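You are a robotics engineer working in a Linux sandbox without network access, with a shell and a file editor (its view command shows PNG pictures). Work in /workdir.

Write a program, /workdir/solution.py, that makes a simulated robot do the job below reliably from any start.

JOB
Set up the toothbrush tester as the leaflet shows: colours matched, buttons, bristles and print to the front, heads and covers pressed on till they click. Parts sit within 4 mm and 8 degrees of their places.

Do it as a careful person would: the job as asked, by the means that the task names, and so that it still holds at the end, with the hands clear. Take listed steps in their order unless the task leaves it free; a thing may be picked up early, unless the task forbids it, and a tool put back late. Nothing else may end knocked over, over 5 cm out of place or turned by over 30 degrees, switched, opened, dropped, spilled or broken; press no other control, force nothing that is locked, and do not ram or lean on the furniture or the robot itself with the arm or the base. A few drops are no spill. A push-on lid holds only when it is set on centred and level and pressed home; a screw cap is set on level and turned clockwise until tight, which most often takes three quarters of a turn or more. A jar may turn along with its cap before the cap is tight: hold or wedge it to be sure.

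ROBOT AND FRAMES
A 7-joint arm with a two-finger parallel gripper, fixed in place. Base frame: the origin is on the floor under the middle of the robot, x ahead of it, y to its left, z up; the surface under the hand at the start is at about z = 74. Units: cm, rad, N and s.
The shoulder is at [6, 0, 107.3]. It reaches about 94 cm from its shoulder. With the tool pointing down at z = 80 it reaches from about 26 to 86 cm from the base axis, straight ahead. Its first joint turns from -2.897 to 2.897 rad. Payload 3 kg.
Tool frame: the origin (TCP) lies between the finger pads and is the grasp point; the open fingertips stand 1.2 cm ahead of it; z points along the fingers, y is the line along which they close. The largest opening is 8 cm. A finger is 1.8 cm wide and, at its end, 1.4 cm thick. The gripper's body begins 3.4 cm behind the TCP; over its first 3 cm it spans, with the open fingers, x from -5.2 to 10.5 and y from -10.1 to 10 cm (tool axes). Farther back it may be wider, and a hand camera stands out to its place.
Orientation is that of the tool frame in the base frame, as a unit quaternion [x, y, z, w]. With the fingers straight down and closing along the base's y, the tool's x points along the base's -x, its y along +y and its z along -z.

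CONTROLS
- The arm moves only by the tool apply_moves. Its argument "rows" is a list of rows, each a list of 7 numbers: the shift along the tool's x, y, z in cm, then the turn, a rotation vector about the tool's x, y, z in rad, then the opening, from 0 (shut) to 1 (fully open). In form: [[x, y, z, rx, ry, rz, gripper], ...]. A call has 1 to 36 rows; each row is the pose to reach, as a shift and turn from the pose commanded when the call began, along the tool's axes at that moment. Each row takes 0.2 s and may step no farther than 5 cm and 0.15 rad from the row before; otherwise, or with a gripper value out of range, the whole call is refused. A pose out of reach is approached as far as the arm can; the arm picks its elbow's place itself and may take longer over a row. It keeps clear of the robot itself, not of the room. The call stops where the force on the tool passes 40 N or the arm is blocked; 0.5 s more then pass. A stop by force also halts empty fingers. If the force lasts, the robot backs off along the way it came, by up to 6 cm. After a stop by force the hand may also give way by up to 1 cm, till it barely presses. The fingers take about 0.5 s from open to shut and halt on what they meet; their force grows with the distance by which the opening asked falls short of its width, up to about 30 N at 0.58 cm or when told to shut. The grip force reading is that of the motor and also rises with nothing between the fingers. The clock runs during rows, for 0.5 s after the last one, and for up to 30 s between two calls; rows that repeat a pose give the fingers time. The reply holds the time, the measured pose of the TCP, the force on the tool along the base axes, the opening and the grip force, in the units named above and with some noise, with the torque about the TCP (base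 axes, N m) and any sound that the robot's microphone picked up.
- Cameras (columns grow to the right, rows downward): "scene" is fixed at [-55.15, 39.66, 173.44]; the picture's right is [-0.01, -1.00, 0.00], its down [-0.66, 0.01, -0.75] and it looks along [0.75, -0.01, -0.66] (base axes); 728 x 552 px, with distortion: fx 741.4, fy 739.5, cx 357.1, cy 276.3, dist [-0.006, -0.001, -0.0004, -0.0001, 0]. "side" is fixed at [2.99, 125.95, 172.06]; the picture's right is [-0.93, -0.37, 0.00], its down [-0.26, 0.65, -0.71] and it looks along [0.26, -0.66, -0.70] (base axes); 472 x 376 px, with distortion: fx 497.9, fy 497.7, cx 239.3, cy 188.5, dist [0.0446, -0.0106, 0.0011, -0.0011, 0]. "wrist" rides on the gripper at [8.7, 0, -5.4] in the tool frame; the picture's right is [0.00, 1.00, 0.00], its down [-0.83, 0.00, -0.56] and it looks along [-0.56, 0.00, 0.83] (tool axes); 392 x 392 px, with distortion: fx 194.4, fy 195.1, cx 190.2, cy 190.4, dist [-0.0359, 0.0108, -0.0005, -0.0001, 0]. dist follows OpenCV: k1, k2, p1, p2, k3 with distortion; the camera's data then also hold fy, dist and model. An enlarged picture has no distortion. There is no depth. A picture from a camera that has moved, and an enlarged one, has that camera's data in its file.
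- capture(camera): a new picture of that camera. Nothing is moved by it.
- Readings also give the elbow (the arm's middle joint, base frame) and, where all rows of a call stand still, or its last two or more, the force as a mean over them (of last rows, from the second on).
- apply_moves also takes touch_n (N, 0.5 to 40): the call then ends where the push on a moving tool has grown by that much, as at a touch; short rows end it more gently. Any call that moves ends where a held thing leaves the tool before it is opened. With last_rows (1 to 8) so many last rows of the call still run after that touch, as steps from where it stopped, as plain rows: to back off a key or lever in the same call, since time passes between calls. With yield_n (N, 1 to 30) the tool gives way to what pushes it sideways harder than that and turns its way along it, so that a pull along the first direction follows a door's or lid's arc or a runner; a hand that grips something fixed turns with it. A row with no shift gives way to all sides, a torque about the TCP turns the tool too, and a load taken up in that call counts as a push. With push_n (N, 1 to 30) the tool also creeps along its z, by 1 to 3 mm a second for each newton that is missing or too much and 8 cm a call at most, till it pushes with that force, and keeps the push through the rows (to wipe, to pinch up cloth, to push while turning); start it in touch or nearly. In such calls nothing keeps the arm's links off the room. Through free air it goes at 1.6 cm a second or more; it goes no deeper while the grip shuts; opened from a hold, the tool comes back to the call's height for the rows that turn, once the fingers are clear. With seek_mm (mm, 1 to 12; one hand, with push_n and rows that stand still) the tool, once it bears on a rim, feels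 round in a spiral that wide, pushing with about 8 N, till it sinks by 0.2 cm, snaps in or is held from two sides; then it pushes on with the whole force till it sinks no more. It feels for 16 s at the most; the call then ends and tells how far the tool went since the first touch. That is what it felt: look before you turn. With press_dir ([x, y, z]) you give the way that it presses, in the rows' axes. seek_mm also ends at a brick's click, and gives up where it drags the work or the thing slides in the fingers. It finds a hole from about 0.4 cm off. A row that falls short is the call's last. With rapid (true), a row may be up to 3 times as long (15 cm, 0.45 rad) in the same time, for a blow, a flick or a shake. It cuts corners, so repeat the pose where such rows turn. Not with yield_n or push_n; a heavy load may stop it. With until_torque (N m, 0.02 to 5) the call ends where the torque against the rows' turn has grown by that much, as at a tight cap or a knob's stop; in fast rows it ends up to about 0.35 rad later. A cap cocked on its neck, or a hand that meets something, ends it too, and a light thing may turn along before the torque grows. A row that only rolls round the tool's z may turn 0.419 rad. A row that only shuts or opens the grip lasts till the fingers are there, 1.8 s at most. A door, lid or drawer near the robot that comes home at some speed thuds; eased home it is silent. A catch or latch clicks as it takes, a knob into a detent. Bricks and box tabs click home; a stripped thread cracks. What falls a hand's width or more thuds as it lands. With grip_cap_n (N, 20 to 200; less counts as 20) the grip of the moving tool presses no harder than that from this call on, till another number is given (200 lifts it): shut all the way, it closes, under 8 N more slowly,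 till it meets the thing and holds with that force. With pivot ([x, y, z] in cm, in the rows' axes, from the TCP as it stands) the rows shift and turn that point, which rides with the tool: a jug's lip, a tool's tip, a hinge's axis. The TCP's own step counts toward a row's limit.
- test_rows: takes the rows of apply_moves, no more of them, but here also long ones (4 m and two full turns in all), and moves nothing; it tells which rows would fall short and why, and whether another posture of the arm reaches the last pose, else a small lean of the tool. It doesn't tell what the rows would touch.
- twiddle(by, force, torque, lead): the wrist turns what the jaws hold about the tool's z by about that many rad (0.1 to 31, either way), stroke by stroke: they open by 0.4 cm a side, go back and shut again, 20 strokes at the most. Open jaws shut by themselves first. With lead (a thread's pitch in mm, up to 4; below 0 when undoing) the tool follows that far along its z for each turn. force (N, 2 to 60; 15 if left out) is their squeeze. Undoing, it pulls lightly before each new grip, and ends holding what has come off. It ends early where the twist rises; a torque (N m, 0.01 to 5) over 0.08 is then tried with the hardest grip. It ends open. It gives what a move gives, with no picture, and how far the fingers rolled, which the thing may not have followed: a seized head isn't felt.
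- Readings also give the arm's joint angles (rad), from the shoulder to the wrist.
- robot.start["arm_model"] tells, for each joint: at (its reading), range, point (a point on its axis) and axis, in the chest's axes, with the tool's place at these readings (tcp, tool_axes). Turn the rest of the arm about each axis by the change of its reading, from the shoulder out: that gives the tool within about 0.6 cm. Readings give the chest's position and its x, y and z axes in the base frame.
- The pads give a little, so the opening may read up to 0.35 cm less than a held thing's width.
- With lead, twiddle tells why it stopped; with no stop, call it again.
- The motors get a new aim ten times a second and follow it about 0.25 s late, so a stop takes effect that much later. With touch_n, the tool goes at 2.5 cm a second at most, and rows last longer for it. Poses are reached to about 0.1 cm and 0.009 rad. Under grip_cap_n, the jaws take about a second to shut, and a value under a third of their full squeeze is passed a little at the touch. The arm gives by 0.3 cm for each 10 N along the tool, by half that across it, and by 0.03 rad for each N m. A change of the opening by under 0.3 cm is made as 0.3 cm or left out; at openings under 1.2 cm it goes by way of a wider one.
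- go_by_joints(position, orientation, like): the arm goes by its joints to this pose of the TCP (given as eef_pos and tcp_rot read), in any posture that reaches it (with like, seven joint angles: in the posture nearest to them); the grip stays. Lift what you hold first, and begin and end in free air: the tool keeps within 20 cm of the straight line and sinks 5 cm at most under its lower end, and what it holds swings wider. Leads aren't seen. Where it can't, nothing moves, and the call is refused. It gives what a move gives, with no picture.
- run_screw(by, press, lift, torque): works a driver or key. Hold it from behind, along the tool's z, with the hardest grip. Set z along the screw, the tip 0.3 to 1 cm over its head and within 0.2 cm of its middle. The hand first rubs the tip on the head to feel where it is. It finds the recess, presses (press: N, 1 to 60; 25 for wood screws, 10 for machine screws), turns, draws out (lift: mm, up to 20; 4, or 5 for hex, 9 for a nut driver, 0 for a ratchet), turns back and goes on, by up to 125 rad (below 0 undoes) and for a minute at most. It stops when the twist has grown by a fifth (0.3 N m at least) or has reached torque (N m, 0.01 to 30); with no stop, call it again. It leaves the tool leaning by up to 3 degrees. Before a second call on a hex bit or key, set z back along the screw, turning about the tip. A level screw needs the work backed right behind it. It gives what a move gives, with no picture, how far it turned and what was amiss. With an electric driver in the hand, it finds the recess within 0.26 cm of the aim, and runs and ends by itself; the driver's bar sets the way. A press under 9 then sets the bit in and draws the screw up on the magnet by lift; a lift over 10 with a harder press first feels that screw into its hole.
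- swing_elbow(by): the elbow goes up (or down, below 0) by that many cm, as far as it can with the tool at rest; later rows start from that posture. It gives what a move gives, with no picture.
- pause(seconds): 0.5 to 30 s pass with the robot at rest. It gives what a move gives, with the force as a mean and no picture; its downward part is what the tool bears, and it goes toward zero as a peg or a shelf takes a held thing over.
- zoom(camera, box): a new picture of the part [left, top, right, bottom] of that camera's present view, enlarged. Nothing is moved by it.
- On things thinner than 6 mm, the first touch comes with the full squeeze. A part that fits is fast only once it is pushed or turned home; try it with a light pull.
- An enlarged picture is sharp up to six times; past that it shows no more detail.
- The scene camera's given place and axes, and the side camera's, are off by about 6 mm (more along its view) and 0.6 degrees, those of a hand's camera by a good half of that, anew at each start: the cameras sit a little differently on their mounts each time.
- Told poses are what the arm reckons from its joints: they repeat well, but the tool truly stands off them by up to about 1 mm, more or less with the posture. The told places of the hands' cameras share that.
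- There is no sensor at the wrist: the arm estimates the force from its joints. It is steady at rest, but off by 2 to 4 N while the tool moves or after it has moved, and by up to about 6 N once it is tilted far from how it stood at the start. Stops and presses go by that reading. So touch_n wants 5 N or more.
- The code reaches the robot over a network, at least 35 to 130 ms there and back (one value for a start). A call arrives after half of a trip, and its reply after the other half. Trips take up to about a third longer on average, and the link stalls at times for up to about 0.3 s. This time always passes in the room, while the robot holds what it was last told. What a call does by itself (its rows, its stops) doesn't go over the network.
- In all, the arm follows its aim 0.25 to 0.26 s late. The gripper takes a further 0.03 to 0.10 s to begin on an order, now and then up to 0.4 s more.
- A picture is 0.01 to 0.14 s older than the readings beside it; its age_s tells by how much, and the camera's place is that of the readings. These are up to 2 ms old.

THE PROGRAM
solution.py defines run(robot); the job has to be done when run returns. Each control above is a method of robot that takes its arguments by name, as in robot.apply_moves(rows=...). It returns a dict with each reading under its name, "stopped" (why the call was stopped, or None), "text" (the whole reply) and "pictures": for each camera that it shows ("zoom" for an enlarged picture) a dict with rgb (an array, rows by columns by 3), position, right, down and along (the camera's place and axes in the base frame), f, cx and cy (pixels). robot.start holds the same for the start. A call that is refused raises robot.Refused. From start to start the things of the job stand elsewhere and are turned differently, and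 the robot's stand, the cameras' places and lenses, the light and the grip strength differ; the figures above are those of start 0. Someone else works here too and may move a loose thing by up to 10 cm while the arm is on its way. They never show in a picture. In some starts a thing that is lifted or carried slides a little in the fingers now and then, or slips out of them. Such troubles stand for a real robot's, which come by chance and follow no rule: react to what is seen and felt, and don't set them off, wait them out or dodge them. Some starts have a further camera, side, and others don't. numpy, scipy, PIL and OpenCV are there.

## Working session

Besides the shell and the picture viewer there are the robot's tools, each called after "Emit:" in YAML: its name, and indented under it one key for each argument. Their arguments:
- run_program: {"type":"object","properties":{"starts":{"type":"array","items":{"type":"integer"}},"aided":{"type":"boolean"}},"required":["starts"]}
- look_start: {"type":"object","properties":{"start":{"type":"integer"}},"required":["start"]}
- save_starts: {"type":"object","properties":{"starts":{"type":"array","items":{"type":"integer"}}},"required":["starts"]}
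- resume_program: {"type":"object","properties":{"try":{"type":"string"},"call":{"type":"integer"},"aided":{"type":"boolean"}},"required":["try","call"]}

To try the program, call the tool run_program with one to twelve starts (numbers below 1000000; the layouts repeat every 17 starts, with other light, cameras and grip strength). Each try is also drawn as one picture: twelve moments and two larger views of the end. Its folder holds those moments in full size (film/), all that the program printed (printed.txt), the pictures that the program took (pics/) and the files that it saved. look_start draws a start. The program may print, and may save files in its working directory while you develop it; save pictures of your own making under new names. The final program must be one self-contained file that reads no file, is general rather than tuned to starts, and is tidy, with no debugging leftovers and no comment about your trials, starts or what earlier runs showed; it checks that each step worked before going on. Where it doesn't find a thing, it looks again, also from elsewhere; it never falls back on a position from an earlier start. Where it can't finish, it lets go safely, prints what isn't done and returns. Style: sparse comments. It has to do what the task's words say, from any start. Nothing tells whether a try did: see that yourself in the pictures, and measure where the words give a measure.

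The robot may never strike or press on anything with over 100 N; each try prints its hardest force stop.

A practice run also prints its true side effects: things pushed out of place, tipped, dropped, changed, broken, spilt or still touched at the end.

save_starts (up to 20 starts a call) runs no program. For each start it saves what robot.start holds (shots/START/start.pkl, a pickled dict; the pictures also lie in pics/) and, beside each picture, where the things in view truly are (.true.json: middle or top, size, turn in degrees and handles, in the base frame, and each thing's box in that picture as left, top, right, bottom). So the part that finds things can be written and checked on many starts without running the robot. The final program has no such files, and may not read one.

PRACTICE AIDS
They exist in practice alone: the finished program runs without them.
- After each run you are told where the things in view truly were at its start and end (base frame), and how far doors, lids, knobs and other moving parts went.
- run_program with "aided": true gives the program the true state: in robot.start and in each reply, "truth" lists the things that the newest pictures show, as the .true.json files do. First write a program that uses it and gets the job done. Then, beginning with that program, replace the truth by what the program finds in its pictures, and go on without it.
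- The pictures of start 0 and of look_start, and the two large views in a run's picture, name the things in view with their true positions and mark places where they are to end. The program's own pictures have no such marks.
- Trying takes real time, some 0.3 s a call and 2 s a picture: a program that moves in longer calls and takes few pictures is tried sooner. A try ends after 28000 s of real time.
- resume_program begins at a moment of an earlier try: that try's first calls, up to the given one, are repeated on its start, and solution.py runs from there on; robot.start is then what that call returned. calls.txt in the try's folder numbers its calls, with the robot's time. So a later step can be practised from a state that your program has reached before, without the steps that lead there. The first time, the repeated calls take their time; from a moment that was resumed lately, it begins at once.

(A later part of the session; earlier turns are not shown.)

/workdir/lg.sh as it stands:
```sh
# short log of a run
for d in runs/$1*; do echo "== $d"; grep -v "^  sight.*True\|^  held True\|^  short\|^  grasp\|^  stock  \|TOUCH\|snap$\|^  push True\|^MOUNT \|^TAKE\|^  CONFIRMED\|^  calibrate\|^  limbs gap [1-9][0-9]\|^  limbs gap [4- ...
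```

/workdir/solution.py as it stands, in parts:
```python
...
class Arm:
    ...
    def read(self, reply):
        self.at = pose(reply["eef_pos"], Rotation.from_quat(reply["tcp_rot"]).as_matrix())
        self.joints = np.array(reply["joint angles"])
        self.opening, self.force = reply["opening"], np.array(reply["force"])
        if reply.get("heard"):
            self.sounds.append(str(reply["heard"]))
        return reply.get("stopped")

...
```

```bash
cd /workdir; sh lg.sh 031 170 18; for d in runs/031*; do grep -c . $d/out.txt; tail -2 $d/out.txt | head -1; done | paste - -
```

```text
== runs/031_start310
END calls 408 t 673.9 done 13
== runs/031_start311
  held False op 0.3 slip [ 0.01 -0.01  0.04] [-0.07 -0.01 -0.12] err [ 0.01 -0.08 -0.02] yaw 0.4 tilt 0.2/0 share 0.86 v108
  held False op 0.3 slip [ 0.02 -0.01  0.05] [ 0.01 -0.   -0.03] err [ 0.04 -0.01 -0.05] yaw -0.2 tilt 7.4/7 share 0.80 v109
  held False op 0.3 slip [ 0.03 -0.    0.05] [0.05 0.01 0.07] err [-0.01 -0.03 -0.04] yaw -0.3 tilt 7.3/7 share 0.81 v111
END calls 409 t 731.9 done 13
== runs/031_start312
  held False op 0.32 slip [ 0.   -0.02  0.01] [ 0.1 -0.   0.2] err [-0.01  0.05 -0.03] yaw 0.1 tilt 0.3/0 share 0.86 v101
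END calls 398 t 665.1 done 13
== runs/031_start313
END calls 401 t 674.6 done 13
== runs/031_start314
  stock teal cover err [-0.15  0.84  0.05] yaw -13.3 tilt 0.0/0 share 1.00 v5
  examined err [-0.09 -0.07  0.41] yaw 0.2 tilt 1.3/0 up [0.02 0.01 1.  ] uv [-30.8  21.2   1.9] share 0.97 v20
FREE cradle call 67 t 117.0
SET_DOWN teal handle call 73 t 155.3
SET_DOWN pink handle call 87 t 182.1
SET_DOWN black handle call 102 t 211.3
  examined err [-0.06 -0.09  0.38] yaw 1.0 tilt 1.4/0 up [-0.02  0.01  1.  ] uv [-30.8  21.2   1.9] share 1.00 v28
SET_DOWN cradle call 152 t 317.2
END calls 500 t 898.7 done 13
== runs/031_start315
  stock pink cover err [0.43 0.51 0.05] yaw -24.8 tilt 0.0/0 share 1.00 v5
END calls 416 t 720.0 done 13
== runs/031_start316
END calls 394 t 662.5 done 13
== runs/031_start317
   !! black head cover [50.8, 26.8, 75.0] -77.0 -> [48.4, 20.5, 75.0] -86.0 tilt 0 uv [19.8 -7.8  0.9]
the fingers did not get round the black cover
SURVEY call 338
   [366] {} uv [  7.8 -10.5   6.4] F [-0.9, -1.4, -0.5] op 0.0 in row 7: the held thing left the tool 
the black cover slipped out
SURVEY call 366
  examined err [0.09 0.08 0.17] yaw -0.4 tilt 90.1/90 up [-0.02  1.   -0.  ] uv [ 15.7 -12.2   1. ] share 0.95 v107
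SET_DOWN black cover call 402 t 706.9
  examined err [-0.    0.03  0.17] yaw -0.2 tilt 90.9/90 up [-0.02  1.   -0.02] uv [-27. -12.   1.] share 0.87 v113
SET_DOWN black cover call 428 t 763.4
END calls 532 t 983.1 done 13
175	the tester is set up
179	the tester is set up
180	the tester is set up
180	the tester is set up
206	the tester is set up
182	the tester is set up
176	the tester is set up
213	the tester is set up
```

```bash
cd /workdir; cat src/*.py > solution.py; python -c "
import ast;s=open('solution.py').read();ast.parse(s);print(len(s.splitlines()))"; grep -n "open(\|pickle\|truth\|sys\.\|import" solution.py; md5sum solution.py; cp solution.py /workdir/src_final1.txt
```

```text
1964
6:from dataclasses import dataclass, replace
7:from functools import cache, lru_cache
8:from itertools import product, takewhile
10:import cv2
11:import numpy as np
12:from scipy import ndimage, optimize
13:from scipy.spatial import ConvexHull
14:from scipy.spatial.distance import cdist
15:from scipy.spatial.transform import Rotation
c239e77a7047776285f2332c82347554  solution.py
```

Emit:
run_program:
  starts: [1000,1001,1002,1003,1004,1005,1006,1007,1008,1009]
  aided: false

```text
start 1000: the program ran to its end; ended at 709 s after 414 calls; force stops 0; side effects: none; picture: runs/032_start1000/film.png
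truly, at the start (base frame, cm): brush cradle middle [38.2, -11.8, 75.6], turned -19.0 degrees; teal toothbrush handle middle [48.2, -26.5, 82.0], turned -171.0 degrees; brush cradle middle [40.2, -50.4, 75.6], turned -151.0 degrees; pink toothbrush handle middle [42.1, -27.4, 82.0], turned -171.0 degrees; brush cradle middle [48.2, -45.6, 75.6], turned -121.0 degrees; black toothbrush handle middle [54.3, -25.5, 82.0], turned -171.0 degrees; back card middle [16.1, -66.5, 81.4], turned -126.0 degrees; teal brush head middle [1.8, -60.2, 78.7], turned -150.0 degrees; teal head cover middle [-0.3, -51.4, 75.0], turned -169.0 degrees; pink brush head middle [11.3, -54.8, 78.7], turned -150.0 degrees; pink head cover middle [-1.3, -67.2, 75.0], turned -145.0 degrees; black brush head middle [6.6, -57.5, 78.7], turned -150.0 degrees; black head cover middle [10.3, -37.7, 75.0], turned -126.0 degrees; tester plinth middle [29.3, -43.5, 75.5], turned -135.0 degrees; handle holder middle [48.2, -26.5, 75.7], turned -171.0 degrees; head holder middle [6.6, -57.6, 75.3], turned -150.0 degrees
truly, at the end (base frame, cm): brush cradle middle [23.0, -48.2, 77.9], turned -135.0 degrees; teal toothbrush handle middle [34.0, -37.2, 85.9], turned -135.0 degrees; brush cradle middle [28.5, -42.7, 77.9], turned 45.0 degrees; pink toothbrush handle middle [28.5, -42.6, 85.9], turned -135.0 degrees; brush cradle middle [34.0, -37.2, 77.9], turned -135.0 degrees; black toothbrush handle middle [23.0, -48.2, 85.9], turned -135.0 degrees; back card middle [32.7, -46.9, 82.2], turned -135.0 degrees; teal brush head middle [33.9, -37.1, 95.0], turned -135.0 degrees; teal head cover middle [33.8, -37.0, 97.6], turned 45.0 degrees; pink brush head middle [28.4, -42.5, 95.0], turned -135.0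 degrees; pink head cover middle [28.3, -42.4, 97.6], turned 134.0 degrees; black brush head middle [22.9, -48.1, 95.0], turned -135.0 degrees; black head cover middle [22.7, -48.0, 97.6], turned -45.0 degrees; tester plinth middle [29.3, -43.5, 75.5], turned -135.0 degrees; leaflet middle [45.9, -74.5, 87.3], turned -125.0 degrees; poster holder middle [16.1, -66.5, 75.3], turned -126.0 degrees
the tester is set up

start 1001: the program ran to its end; ended at 727 s after 433 calls; force stops 0; side effects: none; picture: runs/032_start1001/film.png
truly, at the start (base frame, cm): brush cradle middle [19.2, 59.6, 75.6], turned -54.0 degrees; teal toothbrush handle middle [28.8, 67.0, 82.0], turned -40.0 degrees; brush cradle middle [38.4, 69.7, 75.6], turned 24.0 degrees; pink toothbrush handle middle [33.6, 63.0, 82.0], turned -40.0 degrees; brush cradle middle [26.1, 48.5, 75.6], turned 124.0 degrees; black toothbrush handle middle [24.0, 70.9, 82.0], turned -40.0 degrees; back card middle [73.9, 28.1, 81.4], turned -54.0 degrees; teal brush head middle [66.5, 22.0, 78.7], turned -42.0 degrees; teal head cover middle [53.1, 18.7, 75.0], turned 141.0 degrees; pink brush head middle [58.3, 29.3, 78.7], turned -42.0 degrees; pink head cover middle [70.6, 17.7, 75.0], turned -30.0 degrees; black brush head middle [62.4, 25.7, 78.7], turned -42.0 degrees; black head cover middle [48.3, 19.5, 75.0], turned -69.0 degrees; head holder middle [62.5, 25.8, 75.3], turned -42.0 degrees; tester plinth middle [47.0, 47.0, 75.5], turned -45.0 degrees; poster holder middle [73.9, 28.1, 75.3], turned -54.0 degrees
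truly, at the end (base frame, cm): brush cradle middle [51.7, 40.7, 77.9], turned -45.0 degrees; teal toothbrush handle middle [40.7, 51.7, 85.9], turned -45.0 degrees; brush cradle middle [40.7, 51.7, 77.9], turned -45.0 degrees; pink toothbrush handle middle [46.2, 46.2, 85.9], turned -45.0 degrees; brush cradle middle [46.2, 46.2, 77.9], turned -45.0 degrees; black toothbrush handle middle [51.7, 40.7, 85.9], turned -45.0 degrees; back card middle [50.5, 50.4, 82.2], turned -45.0 degrees; teal brush head middle [40.6, 51.6, 95.0], turned -45.0 degrees; teal head cover middle [40.5, 51.5, 97.6], turned 135.0 degrees; pink brush head middle [46.1, 46.1, 95.0], turned -45.0 degrees; pink head cover middle [45.9, 46.0, 97.6], turned -45.0 degrees; black brush head middle [51.6, 40.6, 95.0], turned -45.0 degrees; black head cover middle [51.5, 40.5, 97.6], turned -45.0 degrees; tester plinth middle [47.0, 47.0, 75.5], turned -45.0 degrees; leaflet middle [70.0, 66.7, 87.3], turned -40.0 degrees; handle holder middle [28.8, 67.0, 75.7], turned -40.0 degrees
the tester is set up

start 1002: the program ran to its end; ended at 684 s after 397 calls; force stops 0; side effects: none; picture: runs/032_start1002/film.png
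truly, at the start (base frame, cm): brush cradle middle [21.7, 56.8, 75.6], turned -38.0 degrees; teal toothbrush handle middle [32.6, 61.2, 82.0], turned -39.0 degrees; brush cradle middle [57.8, 52.1, 75.6], turned 178.0 degrees; pink toothbrush handle middle [37.4, 57.3, 82.0], turned -39.0 degrees; brush cradle middle [37.6, 35.4, 75.6], turned 85.0 degrees; black toothbrush handle middle [27.7, 65.0, 82.0], turned -39.0 degrees; back card middle [78.1, 34.9, 81.4], turned -42.0 degrees; teal brush head middle [72.3, 16.9, 78.7], turned -28.0 degrees; teal head cover middle [53.8, 24.7, 75.0], turned -90.0 degrees; pink brush head middle [62.7, 22.2, 78.7], turned -28.0 degrees; pink head cover middle [62.0, 12.6, 75.0], turned -71.0 degrees; black brush head middle [67.5, 19.5, 78.7], turned -28.0 degrees; black head cover middle [43.2, 24.8, 75.0], turned -18.0 degrees; handle holder middle [32.6, 61.2, 75.7], turned -39.0 degrees; tester plinth middle [50.6, 43.5, 75.5], turned -45.0 degrees
truly, at the end (base frame, cm): brush cradle middle [55.2, 37.2, 77.9], turned -45.0 degrees; teal toothbrush handle middle [44.3, 48.2, 85.9], turned -45.0 degrees; brush cradle middle [44.3, 48.2, 77.9], turned 135.0 degrees; pink toothbrush handle middle [49.8, 42.7, 85.9], turned -45.0 degrees; brush cradle middle [49.8, 42.6, 77.9], turned 135.0 degrees; black toothbrush handle middle [55.2, 37.2, 85.9], turned -45.0 degrees; back card middle [53.6, 46.6, 82.2], turned -45.0 degrees; teal brush head middle [44.2, 48.1, 95.0], turned -45.0 degrees; teal head cover middle [44.0, 48.0, 97.6], turned -134.0 degrees; pink brush head middle [49.7, 42.6, 95.0], turned -45.0 degrees; pink head cover middle [49.6, 42.4, 97.6], turned -44.0 degrees; black brush head middle [55.1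, 37.1, 95.0], turned -45.0 degrees; black head cover middle [55.0, 37.0, 97.6], turned -44.0 degrees; tester plinth middle [50.6, 43.5, 75.5], turned -45.0 degrees; leaflet middle [79.3, 61.0, 87.3], turned -42.0 degrees; poster holder middle [78.1, 34.9, 75.3], turned -42.0 degrees
the tester is set up

start 1003: the program ran to its end; ended at 688 s after 412 calls; force stops 0; side effects: none; picture: runs/032_start1003/film.png
truly, at the start (base frame, cm): brush cradle middle [19.9, 72.7, 75.6], turned 100.0 degrees; teal toothbrush handle middle [16.9, 53.7, 82.0], turned -41.0 degrees; brush cradle middle [27.2, 28.5, 75.6], turned -135.0 degrees; pink toothbrush handle middle [21.6, 49.6, 82.0], turned -41.0 degrees; brush cradle middle [14.1, 39.4, 75.6], turned -120.0 degrees; black toothbrush handle middle [12.2, 57.8, 82.0], turned -41.0 degrees; back card middle [68.6, 30.7, 81.4], turned -39.0 degrees; teal brush head middle [58.0, 12.2, 78.7], turned -44.0 degrees; teal head cover middle [49.8, 9.8, 75.0], turned 73.0 degrees; pink brush head middle [50.0, 19.8, 78.7], turned -44.0 degrees; pink head cover middle [62.7, 8.4, 75.0], turned -60.0 degrees; black brush head middle [54.0, 16.0, 78.7], turned -44.0 degrees; black head cover middle [36.6, 16.0, 75.0], turned -72.0 degrees; handle holder middle [16.9, 53.7, 75.7], turned -41.0 degrees; tester plinth middle [39.9, 40.0, 75.5], turned -45.0 degrees
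truly, at the end (base frame, cm): brush cradle middle [39.1, 39.1, 77.9], turned 135.0 degrees; teal toothbrush handle middle [33.6, 44.7, 85.9], turned -45.0 degrees; brush cradle middle [33.6, 44.7, 77.9], turned -45.0 degrees; pink toothbrush handle middle [39.1, 39.2, 85.9], turned -45.0 degrees; brush cradle middle [44.6, 33.6, 77.9], turned 135.0 degrees; black toothbrush handle middle [44.6, 33.7, 85.9], turned -45.0 degrees; back card middle [43.0, 43.0, 82.2], turned -45.0 degrees; teal brush head middle [33.5, 44.6, 95.0], turned -45.0 degrees; teal head cover middle [33.4, 44.5, 97.6], turned 135.0 degrees; pink brush head middle [39.0, 39.1, 95.0], turned -45.0 degrees; pink head cover middle [38.9, 39.0, 97.6], turned 46.0 degrees; black brush head middle [44.5, 33.6, 95.0], turned -44.0 degrees; black head cover middle [44.4, 33.4, 97.6], turned -45.0 degrees; tester plinth middle [39.9, 40.0, 75.5], turned -45.0 degrees; leaflet middle [67.7, 61.5, 87.3], turned -37.0 degrees; poster holder middle [68.6, 30.7, 75.3], turned -39.0 degrees
the tester is set up

start 1004: the program ran to its end; ended at 742 s after 438 calls; force stops 0; side effects: none; picture: runs/032_start1004/film.png
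truly, at the start (base frame, cm): brush cradle middle [26.0, 39.2, 75.6], turned 178.0 degrees; teal toothbrush handle middle [25.7, 72.6, 82.0], turned -65.0 degrees; brush cradle middle [32.7, 31.5, 75.6], turned -11.0 degrees; pink toothbrush handle middle [28.3, 67.0, 82.0], turned -65.0 degrees; brush cradle middle [5.8, 75.8, 75.6], turned 61.0 degrees; black toothbrush handle middle [23.0, 78.2, 82.0], turned -65.0 degrees; back card middle [64.8, 40.4, 81.4], turned -42.0 degrees; teal brush head middle [55.1, 22.1, 78.7], turned -56.0 degrees; teal head cover middle [47.9, 19.5, 75.0], turned -46.0 degrees; pink brush head middle [49.0, 31.2, 78.7], turned -56.0 degrees; pink head cover middle [45.7, 14.5, 75.0], turned -27.0 degrees; black brush head middle [52.0, 26.6, 78.7], turned -56.0 degrees; black head cover middle [41.2, 22.1, 75.0], turned -47.0 degrees; head holder middle [52.1, 26.7, 75.3], turned -56.0 degrees; tester plinth middle [39.9, 47.0, 75.5], turned -45.0 degrees; poster holder middle [64.8, 40.4, 75.3], turned -42.0 degrees
truly, at the end (base frame, cm): brush cradle middle [33.6, 51.7, 77.9], turned 135.0 degrees; teal toothbrush handle middle [33.6, 51.8, 85.9], turned -45.0 degrees; brush cradle middle [39.1, 46.2, 77.9], turned 135.0 degrees; pink toothbrush handle middle [39.2, 46.2, 85.9], turned -45.0 degrees; brush cradle middle [44.6, 40.7, 77.9], turned 135.0 degrees; black toothbrush handle middle [44.6, 40.7, 85.9], turned -45.0 degrees; back card middle [43.3, 50.3, 82.2], turned -45.0 degrees; teal brush head middle [33.5, 51.7, 95.0], turned -45.0 degrees; teal head cover middle [33.4, 51.5, 97.6], turned -135.0 degrees; pink brush head middle [39.1, 46.1, 95.0], turned -45.0 degrees; pink head cover middle [38.9, 46.0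, 97.6], turned -45.0 degrees; black brush head middle [44.5, 40.6, 95.0], turned -45.0 degrees; black head cover middle [44.4, 40.5, 97.6], turned -45.0 degrees; tester plinth middle [39.9, 47.0, 75.5], turned -45.0 degrees; leaflet middle [61.9, 71.2, 87.3], turned -55.0 degrees; poster holder middle [64.8, 40.4, 75.3], turned -42.0 degrees
the cradle is not where it seemed to be
the tester is set up

start 1005: the program ran to its end; ended at 701 s after 420 calls; force stops 0; side effects: none; picture: runs/032_start1005/film.png
truly, at the start (base frame, cm): brush cradle middle [30.2, 21.1, 75.6], turned -73.0 degrees; teal toothbrush handle middle [16.2, 48.9, 82.0], turned -43.0 degrees; brush cradle middle [15.3, 39.0, 75.6], turned -44.0 degrees; pink toothbrush handle middle [20.7, 44.7, 82.0], turned -43.0 degrees; brush cradle middle [30.8, 60.2, 75.6], turned 50.0 degrees; black toothbrush handle middle [11.6, 53.1, 82.0], turned -43.0 degrees; back card middle [71.0, 19.3, 81.4], turned -37.0 degrees; teal brush head middle [56.5, 4.5, 78.7], turned -48.0 degrees; teal head cover middle [45.7, 2.5, 75.0], turned -43.0 degrees; pink brush head middle [49.1, 12.7, 78.7], turned -48.0 degrees; pink head cover middle [56.7, 13.6, 75.0], turned -10.0 degrees; black brush head middle [52.8, 8.6, 78.7], turned -48.0 degrees; black head cover middle [38.4, 6.6, 75.0], turned -34.0 degrees; head holder middle [52.9, 8.7, 75.3], turned -48.0 degrees; poster holder middle [71.0, 19.3, 75.3], turned -37.0 degrees; tester plinth middle [40.0, 32.9, 75.5], turned -45.0 degrees
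truly, at the end (base frame, cm): brush cradle middle [39.1, 32.1, 77.9], turned -45.0 degrees; teal toothbrush handle middle [33.6, 37.6, 85.9], turned -45.0 degrees; brush cradle middle [44.7, 26.5, 77.9], turned -45.0 degrees; pink toothbrush handle middle [39.1, 32.1, 85.9], turned -45.0 degrees; brush cradle middle [33.6, 37.6, 77.9], turned 135.0 degrees; black toothbrush handle middle [44.7, 26.5, 85.9], turned -45.0 degrees; back card middle [43.4, 36.3, 82.2], turned -45.0 degrees; teal brush head middle [33.5, 37.5, 95.0], turned -45.0 degrees; teal head cover middle [33.4, 37.4, 97.6], turned 45.0 degrees; pink brush head middle [39.0, 32.0, 95.0], turned -44.0 degrees; pink head cover middle [38.9, 31.9, 97.6], turned 46.0 degrees; black brush head middle [44.6, 26.4, 95.0], turned -45.0 degrees; black head cover middle [44.5, 26.3, 97.6], turned -44.0 degrees; tester plinth middle [40.0, 32.9, 75.5], turned -45.0 degrees; leaflet middle [54.5, 63.6, 87.3], turned -36.0 degrees; head holder middle [52.9, 8.7, 75.3], turned -48.0 degrees
the tester is set up

start 1006: the program ran to its end; ended at 732 s after 418 calls; force stops 0; side effects: none; picture: runs/032_start1006/film.png
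truly, at the start (base frame, cm): brush cradle middle [21.1, 67.0, 75.6], turned -18.0 degrees; teal toothbrush handle middle [10.1, 61.7, 82.0], turned -31.0 degrees; brush cradle middle [12.5, 36.1, 75.6], turned 62.0 degrees; pink toothbrush handle middle [15.4, 58.6, 82.0], turned -31.0 degrees; brush cradle middle [41.9, 49.3, 75.6], turned 150.0 degrees; black toothbrush handle middle [4.8, 64.9, 82.0], turned -31.0 degrees; back card middle [58.1, 28.9, 81.4], turned -18.0 degrees; teal brush head middle [54.8, 13.8, 78.7], turned -46.0 degrees; teal head cover middle [40.8, 10.8, 75.0], turned 145.0 degrees; pink brush head middle [47.1, 21.8, 78.7], turned -46.0 degrees; pink head cover middle [44.5, 4.1, 75.0], turned -24.0 degrees; black brush head middle [50.9, 17.8, 78.7], turned -46.0 degrees; black head cover middle [40.0, 17.6, 75.0], turned -65.0 degrees; head holder middle [51.0, 17.9, 75.3], turned -46.0 degrees; poster holder middle [58.1, 28.9, 75.3], turned -18.0 degrees
truly, at the end (base frame, cm): brush cradle middle [32.0, 39.1, 77.9], turned 135.0 degrees; teal toothbrush handle middle [26.5, 44.6, 85.9], turned -45.0 degrees; brush cradle middle [37.5, 33.7, 77.9], turned 135.0 degrees; pink toothbrush handle middle [32.0, 39.2, 85.9], turned -45.0 degrees; brush cradle middle [26.5, 44.6, 77.9], turned 135.0 degrees; black toothbrush handle middle [37.6, 33.7, 85.9], turned -45.0 degrees; back card middle [35.9, 43.0, 82.2], turned -45.0 degrees; teal brush head middle [26.4, 44.5, 95.0], turned -45.0 degrees; teal head cover middle [26.3, 44.4, 97.6], turned 135.0 degrees; pink brush head middle [31.9, 39.1, 95.0], turned -45.0 degrees; pink head cover middle [31.8, 39.0, 97.6], turned -45.0 degrees; black brush head middle [37.5,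 33.6, 95.0], turned -45.0 degrees; black head cover middle [37.3, 33.5, 97.6], turned -45.0 degrees; tester plinth middle [32.9, 40.0, 75.5], turned -45.0 degrees; leaflet middle [46.4, 67.4, 87.3], turned -46.0 degrees; poster holder middle [58.1, 28.9, 75.3], turned -18.0 degrees
the tester is set up

start 1007: the program ran to its end; ended at 685 s after 398 calls; force stops 0; side effects: none; picture: runs/032_start1007/film.png
truly, at the start (base frame, cm): brush cradle middle [3.3, 56.3, 75.6], turned -7.0 degrees; teal toothbrush handle middle [12.4, 60.8, 82.0], turned -55.0 degrees; brush cradle middle [30.3, 30.6, 75.6], turned -149.0 degrees; pink toothbrush handle middle [15.9, 55.7, 82.0], turned -55.0 degrees; brush cradle middle [0.5, 76.6, 75.6], turned 164.0 degrees; black toothbrush handle middle [8.8, 65.9, 82.0], turned -55.0 degrees; back card middle [68.6, 27.4, 81.4], turned -52.0 degrees; teal brush head middle [57.1, 18.0, 78.7], turned -37.0 degrees; teal head cover middle [32.3, 19.3, 75.0], turned -42.0 degrees; pink brush head middle [48.3, 24.7, 78.7], turned -37.0 degrees; pink head cover middle [48.1, 14.4, 75.0], turned -139.0 degrees; black brush head middle [52.7, 21.4, 78.7], turned -37.0 degrees; black head cover middle [36.7, 16.6, 75.0], turned -13.0 degrees; tester plinth middle [36.4, 43.5, 75.5], turned -45.0 degrees; handle holder middle [12.4, 60.8, 75.7], turned -55.0 degrees; leaflet middle [66.3, 58.5, 87.3], turned -33.0 degrees
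truly, at the end (base frame, cm): brush cradle middle [35.6, 42.7, 77.9], turned -45.0 degrees; teal toothbrush handle middle [30.1, 48.2, 85.9], turned -45.0 degrees; brush cradle middle [30.1, 48.2, 77.9], turned 135.0 degrees; pink toothbrush handle middle [35.6, 42.7, 85.9], turned -45.0 degrees; brush cradle middle [41.1, 37.2, 77.9], turned 135.0 degrees; black toothbrush handle middle [41.1, 37.2, 85.9], turned -45.0 degrees; back card middle [39.9, 46.9, 82.2], turned -45.0 degrees; teal brush head middle [30.0, 48.2, 95.0], turned -45.0 degrees; teal head cover middle [29.8, 48.0, 97.6], turned -45.0 degrees; pink brush head middle [35.5, 42.6, 95.0], turned -45.0 degrees; pink head cover middle [35.3, 42.5, 97.6], turned -46.0 degrees; black brush head middle [41.0, 37.1, 95.0], turned -45.0 degrees; black head cover middle [40.9, 37.0, 97.6], turned 45.0 degrees; tester plinth middle [36.4, 43.5, 75.5], turned -45.0 degrees; leaflet middle [66.3, 58.5, 87.3], turned -33.0 degrees; head holder middle [52.7, 21.4, 75.3], turned -37.0 degrees
the tester is set up

start 1008: the program ran to its end; ended at 676 s after 405 calls; force stops 0; side effects: none; picture: runs/032_start1008/film.png
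truly, at the start (base frame, cm): brush cradle middle [28.5, 43.5, 75.6], turned 115.0 degrees; teal toothbrush handle middle [29.3, 68.3, 82.0], turned -58.0 degrees; brush cradle middle [54.3, 62.2, 75.6], turned 39.0 degrees; pink toothbrush handle middle [32.6, 63.0, 82.0], turned -58.0 degrees; brush cradle middle [23.2, 53.9, 75.6], turned 82.0 degrees; black toothbrush handle middle [26.0, 73.5, 82.0], turned -58.0 degrees; back card middle [77.5, 29.0, 81.4], turned -56.0 degrees; teal brush head middle [64.4, 19.3, 78.7], turned -58.0 degrees; teal head cover middle [49.8, 30.1, 75.0], turned -26.0 degrees; pink brush head middle [58.6, 28.6, 78.7], turned -58.0 degrees; pink head cover middle [59.7, 15.2, 75.0], turned -20.0 degrees; black brush head middle [61.5, 23.9, 78.7], turned -58.0 degrees; black head cover middle [49.0, 24.8, 75.0], turned -49.0 degrees; tester plinth middle [47.0, 47.0, 75.5], turned -45.0 degrees; handle holder middle [29.3, 68.3, 75.7], turned -58.0 degrees; head holder middle [61.6, 24.0, 75.3], turned -58.0 degrees
truly, at the end (base frame, cm): brush cradle middle [46.2, 46.2, 77.9], turned 135.0 degrees; teal toothbrush handle middle [40.7, 51.7, 85.9], turned -45.0 degrees; brush cradle middle [40.7, 51.7, 77.9], turned -45.0 degrees; pink toothbrush handle middle [46.3, 46.2, 85.9], turned -45.0 degrees; brush cradle middle [51.7, 40.7, 77.9], turned 135.0 degrees; black toothbrush handle middle [51.7, 40.7, 85.9], turned -45.0 degrees; back card middle [50.2, 50.2, 82.2], turned -45.0 degrees; teal brush head middle [40.6, 51.6, 95.0], turned -45.0 degrees; teal head cover middle [40.5, 51.5, 97.6], turned -45.0 degrees; pink brush head middle [46.2, 46.1, 95.0], turned -45.0 degrees; pink head cover middle [46.0, 46.0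, 97.6], turned -135.0 degrees; black brush head middle [51.6, 40.6, 95.0], turned -45.0 degrees; black head cover middle [51.5, 40.5, 97.6], turned 45.0 degrees; tester plinth middle [47.0, 47.0, 75.5], turned -45.0 degrees; leaflet middle [74.1, 66.4, 87.3], turned -54.0 degrees; handle holder middle [29.3, 68.3, 75.7], turned -58.0 degrees
the tester is set up

start 1009: the program ran to its end; ended at 683 s after 399 calls; force stops 0; side effects: none; picture: runs/032_start1009/film.png
truly, at the start (base frame, cm): brush cradle middle [7.4, 61.0, 75.6], turned -22.0 degrees; teal toothbrush handle middle [23.4, 74.4, 82.0], turned -49.0 degrees; brush cradle middle [17.9, 44.2, 75.6], turned 169.0 degrees; pink toothbrush handle middle [27.5, 69.8, 82.0], turned -49.0 degrees; brush cradle middle [34.6, 30.2, 75.6], turned 159.0 degrees; black toothbrush handle middle [19.3, 79.1, 82.0], turned -49.0 degrees; back card middle [67.2, 30.0, 81.4], turned -39.0 degrees; teal brush head middle [62.2, 21.6, 78.7], turned -19.0 degrees; teal head cover middle [46.3, 31.1, 75.0], turned -75.0 degrees; pink brush head middle [51.8, 25.2, 78.7], turned -19.0 degrees; pink head cover middle [49.4, 17.3, 75.0], turned -140.0 degrees; black brush head middle [57.0, 23.4, 78.7], turned -19.0 degrees; black head cover middle [35.8, 23.4, 75.0], turned -20.0 degrees; head holder middle [57.0, 23.5, 75.3], turned -19.0 degrees; tester plinth middle [40.0, 47.0, 75.5], turned -45.0 degrees; poster holder middle [67.2, 30.0, 75.3], turned -39.0 degrees
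truly, at the end (base frame, cm): brush cradle middle [44.6, 40.7, 77.9], turned -45.0 degrees; teal toothbrush handle middle [33.6, 51.7, 85.9], turned -45.0 degrees; brush cradle middle [39.1, 46.2, 77.9], turned 135.0 degrees; pink toothbrush handle middle [39.1, 46.2, 85.9], turned -45.0 degrees; brush cradle middle [33.6, 51.7, 77.9], turned 135.0 degrees; black toothbrush handle middle [44.5, 40.7, 85.9], turned -45.0 degrees; back card middle [43.4, 50.4, 82.2], turned -45.0 degrees; teal brush head middle [33.6, 51.6, 95.0], turned -45.0 degrees; teal head cover middle [33.4, 51.5, 97.6], turned -135.0 degrees; pink brush head middle [39.0, 46.1, 95.0], turned -45.0 degrees; pink head cover middle [38.9, 46.0, 97.6], turned -45.0 degrees; black brush head middle [44.4, 40.6, 95.0], turned -45.0 degrees; black head cover middle [44.3, 40.4, 97.6], turned -45.0 degrees; tester plinth middle [40.0, 47.0, 75.5], turned -45.0 degrees; leaflet middle [55.6, 75.5, 87.3], turned -37.0 degrees; handle holder middle [23.4, 74.4, 75.7], turned -49.0 degrees
the tester is set up
```

View /workdir/runs/032_start1004/film.png

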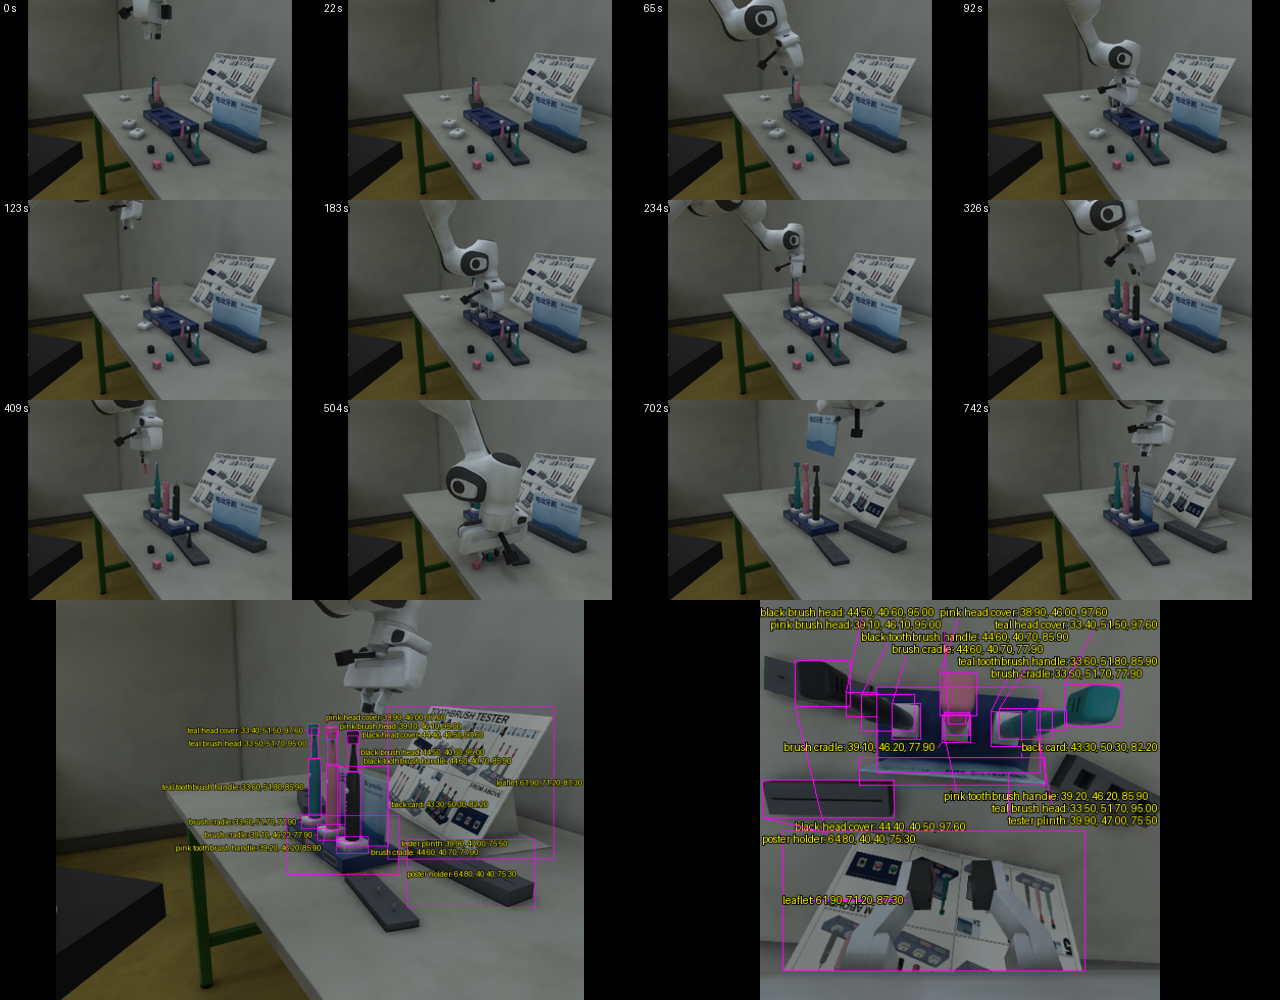

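```bash
cd /workdir; ls runs/032_start1004 runs/032_start1004/film; ls runs/032_start1004/pics | wc -l; ls runs/032_start1004/pics | tail -8; cat runs/032_start1004/printed.txt; for d in runs/032*; do echo $d $(grep -c -i "snap\|click" $d/calls.txt) $(grep -c -i "thud\|left the tool" $d/calls.txt); done; sed -n 1,3p runs/032_start1004/calls.txt | cut -c1-200
```

```text
runs/032_start1004:
calls.txt
film
film.png
pics
printed.txt
solution.py

runs/032_start1004/film:
00_0s.png
01_22s.png
02_65s.png
03_92s.png
04_123s.png
05_183s.png
06_234s.png
07_326s.png
08_409s.png
09_504s.png
10_702s.png
11_742s.png
248
470_zoom.json
470_zoom.png
482_zoom.json
482_zoom.png
484_zoom.json
484_zoom.png
487_zoom.json
487_zoom.png
the cradle is not where it seemed to be
the tester is set up
runs/032_start1000 0 0
runs/032_start1001 0 0
runs/032_start1002 0 0
runs/032_start1003 0 0
runs/032_start1004 0 0
runs/032_start1005 0 0
runs/032_start1006 0 0
runs/032_start1007 0 0
runs/032_start1008 0 0
runs/032_start1009 0 0
1 0.0 s capture
2 1.2 s apply_moves
3 3.5 s apply_moves
```

```bash
cd /workdir; cat > ends.py <<'EOF'
import sys,glob,cv2,numpy as np
tiles=[]
for d in sorted(glob.glob('runs/%s*'%sys.argv[1])):
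    im=cv2.imread(sorted(glob.glob(d+'/film/*.png'))[-1]); f=im.astype(float)
    b,g,r=f[...,0],f[...,1],f[...,2]
    m=((b>1.7*r+5)&(b>1.5*g)&(b>35)).astype(np.uint8)
    n,lab,st,cen=cv2.connectedComponentsWithStats(cv2.dilate(m,np.ones((9,9))))
    k=1+st[1:,4].argmax(); cx=int(cen[k][0]); y1=st[k][1]+st[k][3]+10
    P=cv2.copyMakeBorder(im,200,200,200,200,0); c=P[y1+200-175:y1+200,cx+200-70:cx+200+70]
    c=cv2.resize(c,None,fx=2.2,fy=2.2,interpolation=cv2.INTER_CUBIC); c=np.clip(c*(130/c.mean()),0,255).astype(np.uint8)
    cv2.putText(c,d.split('start')[1],(4,18),0,0.6,(0,255,255),2); tiles.append(c)
w=5 if len(tiles)>8 else 4
while len(tiles)%w: tiles.append(tiles[0]*0)
cv2.imwrite('v/ends.png',np.vstack([np.hstack(tiles[i:i+w]) for i in range(0,len(tiles),w)])); print(im.shape)
EOF
python ends.py 032
```

```text
(400, 640, 3)
```

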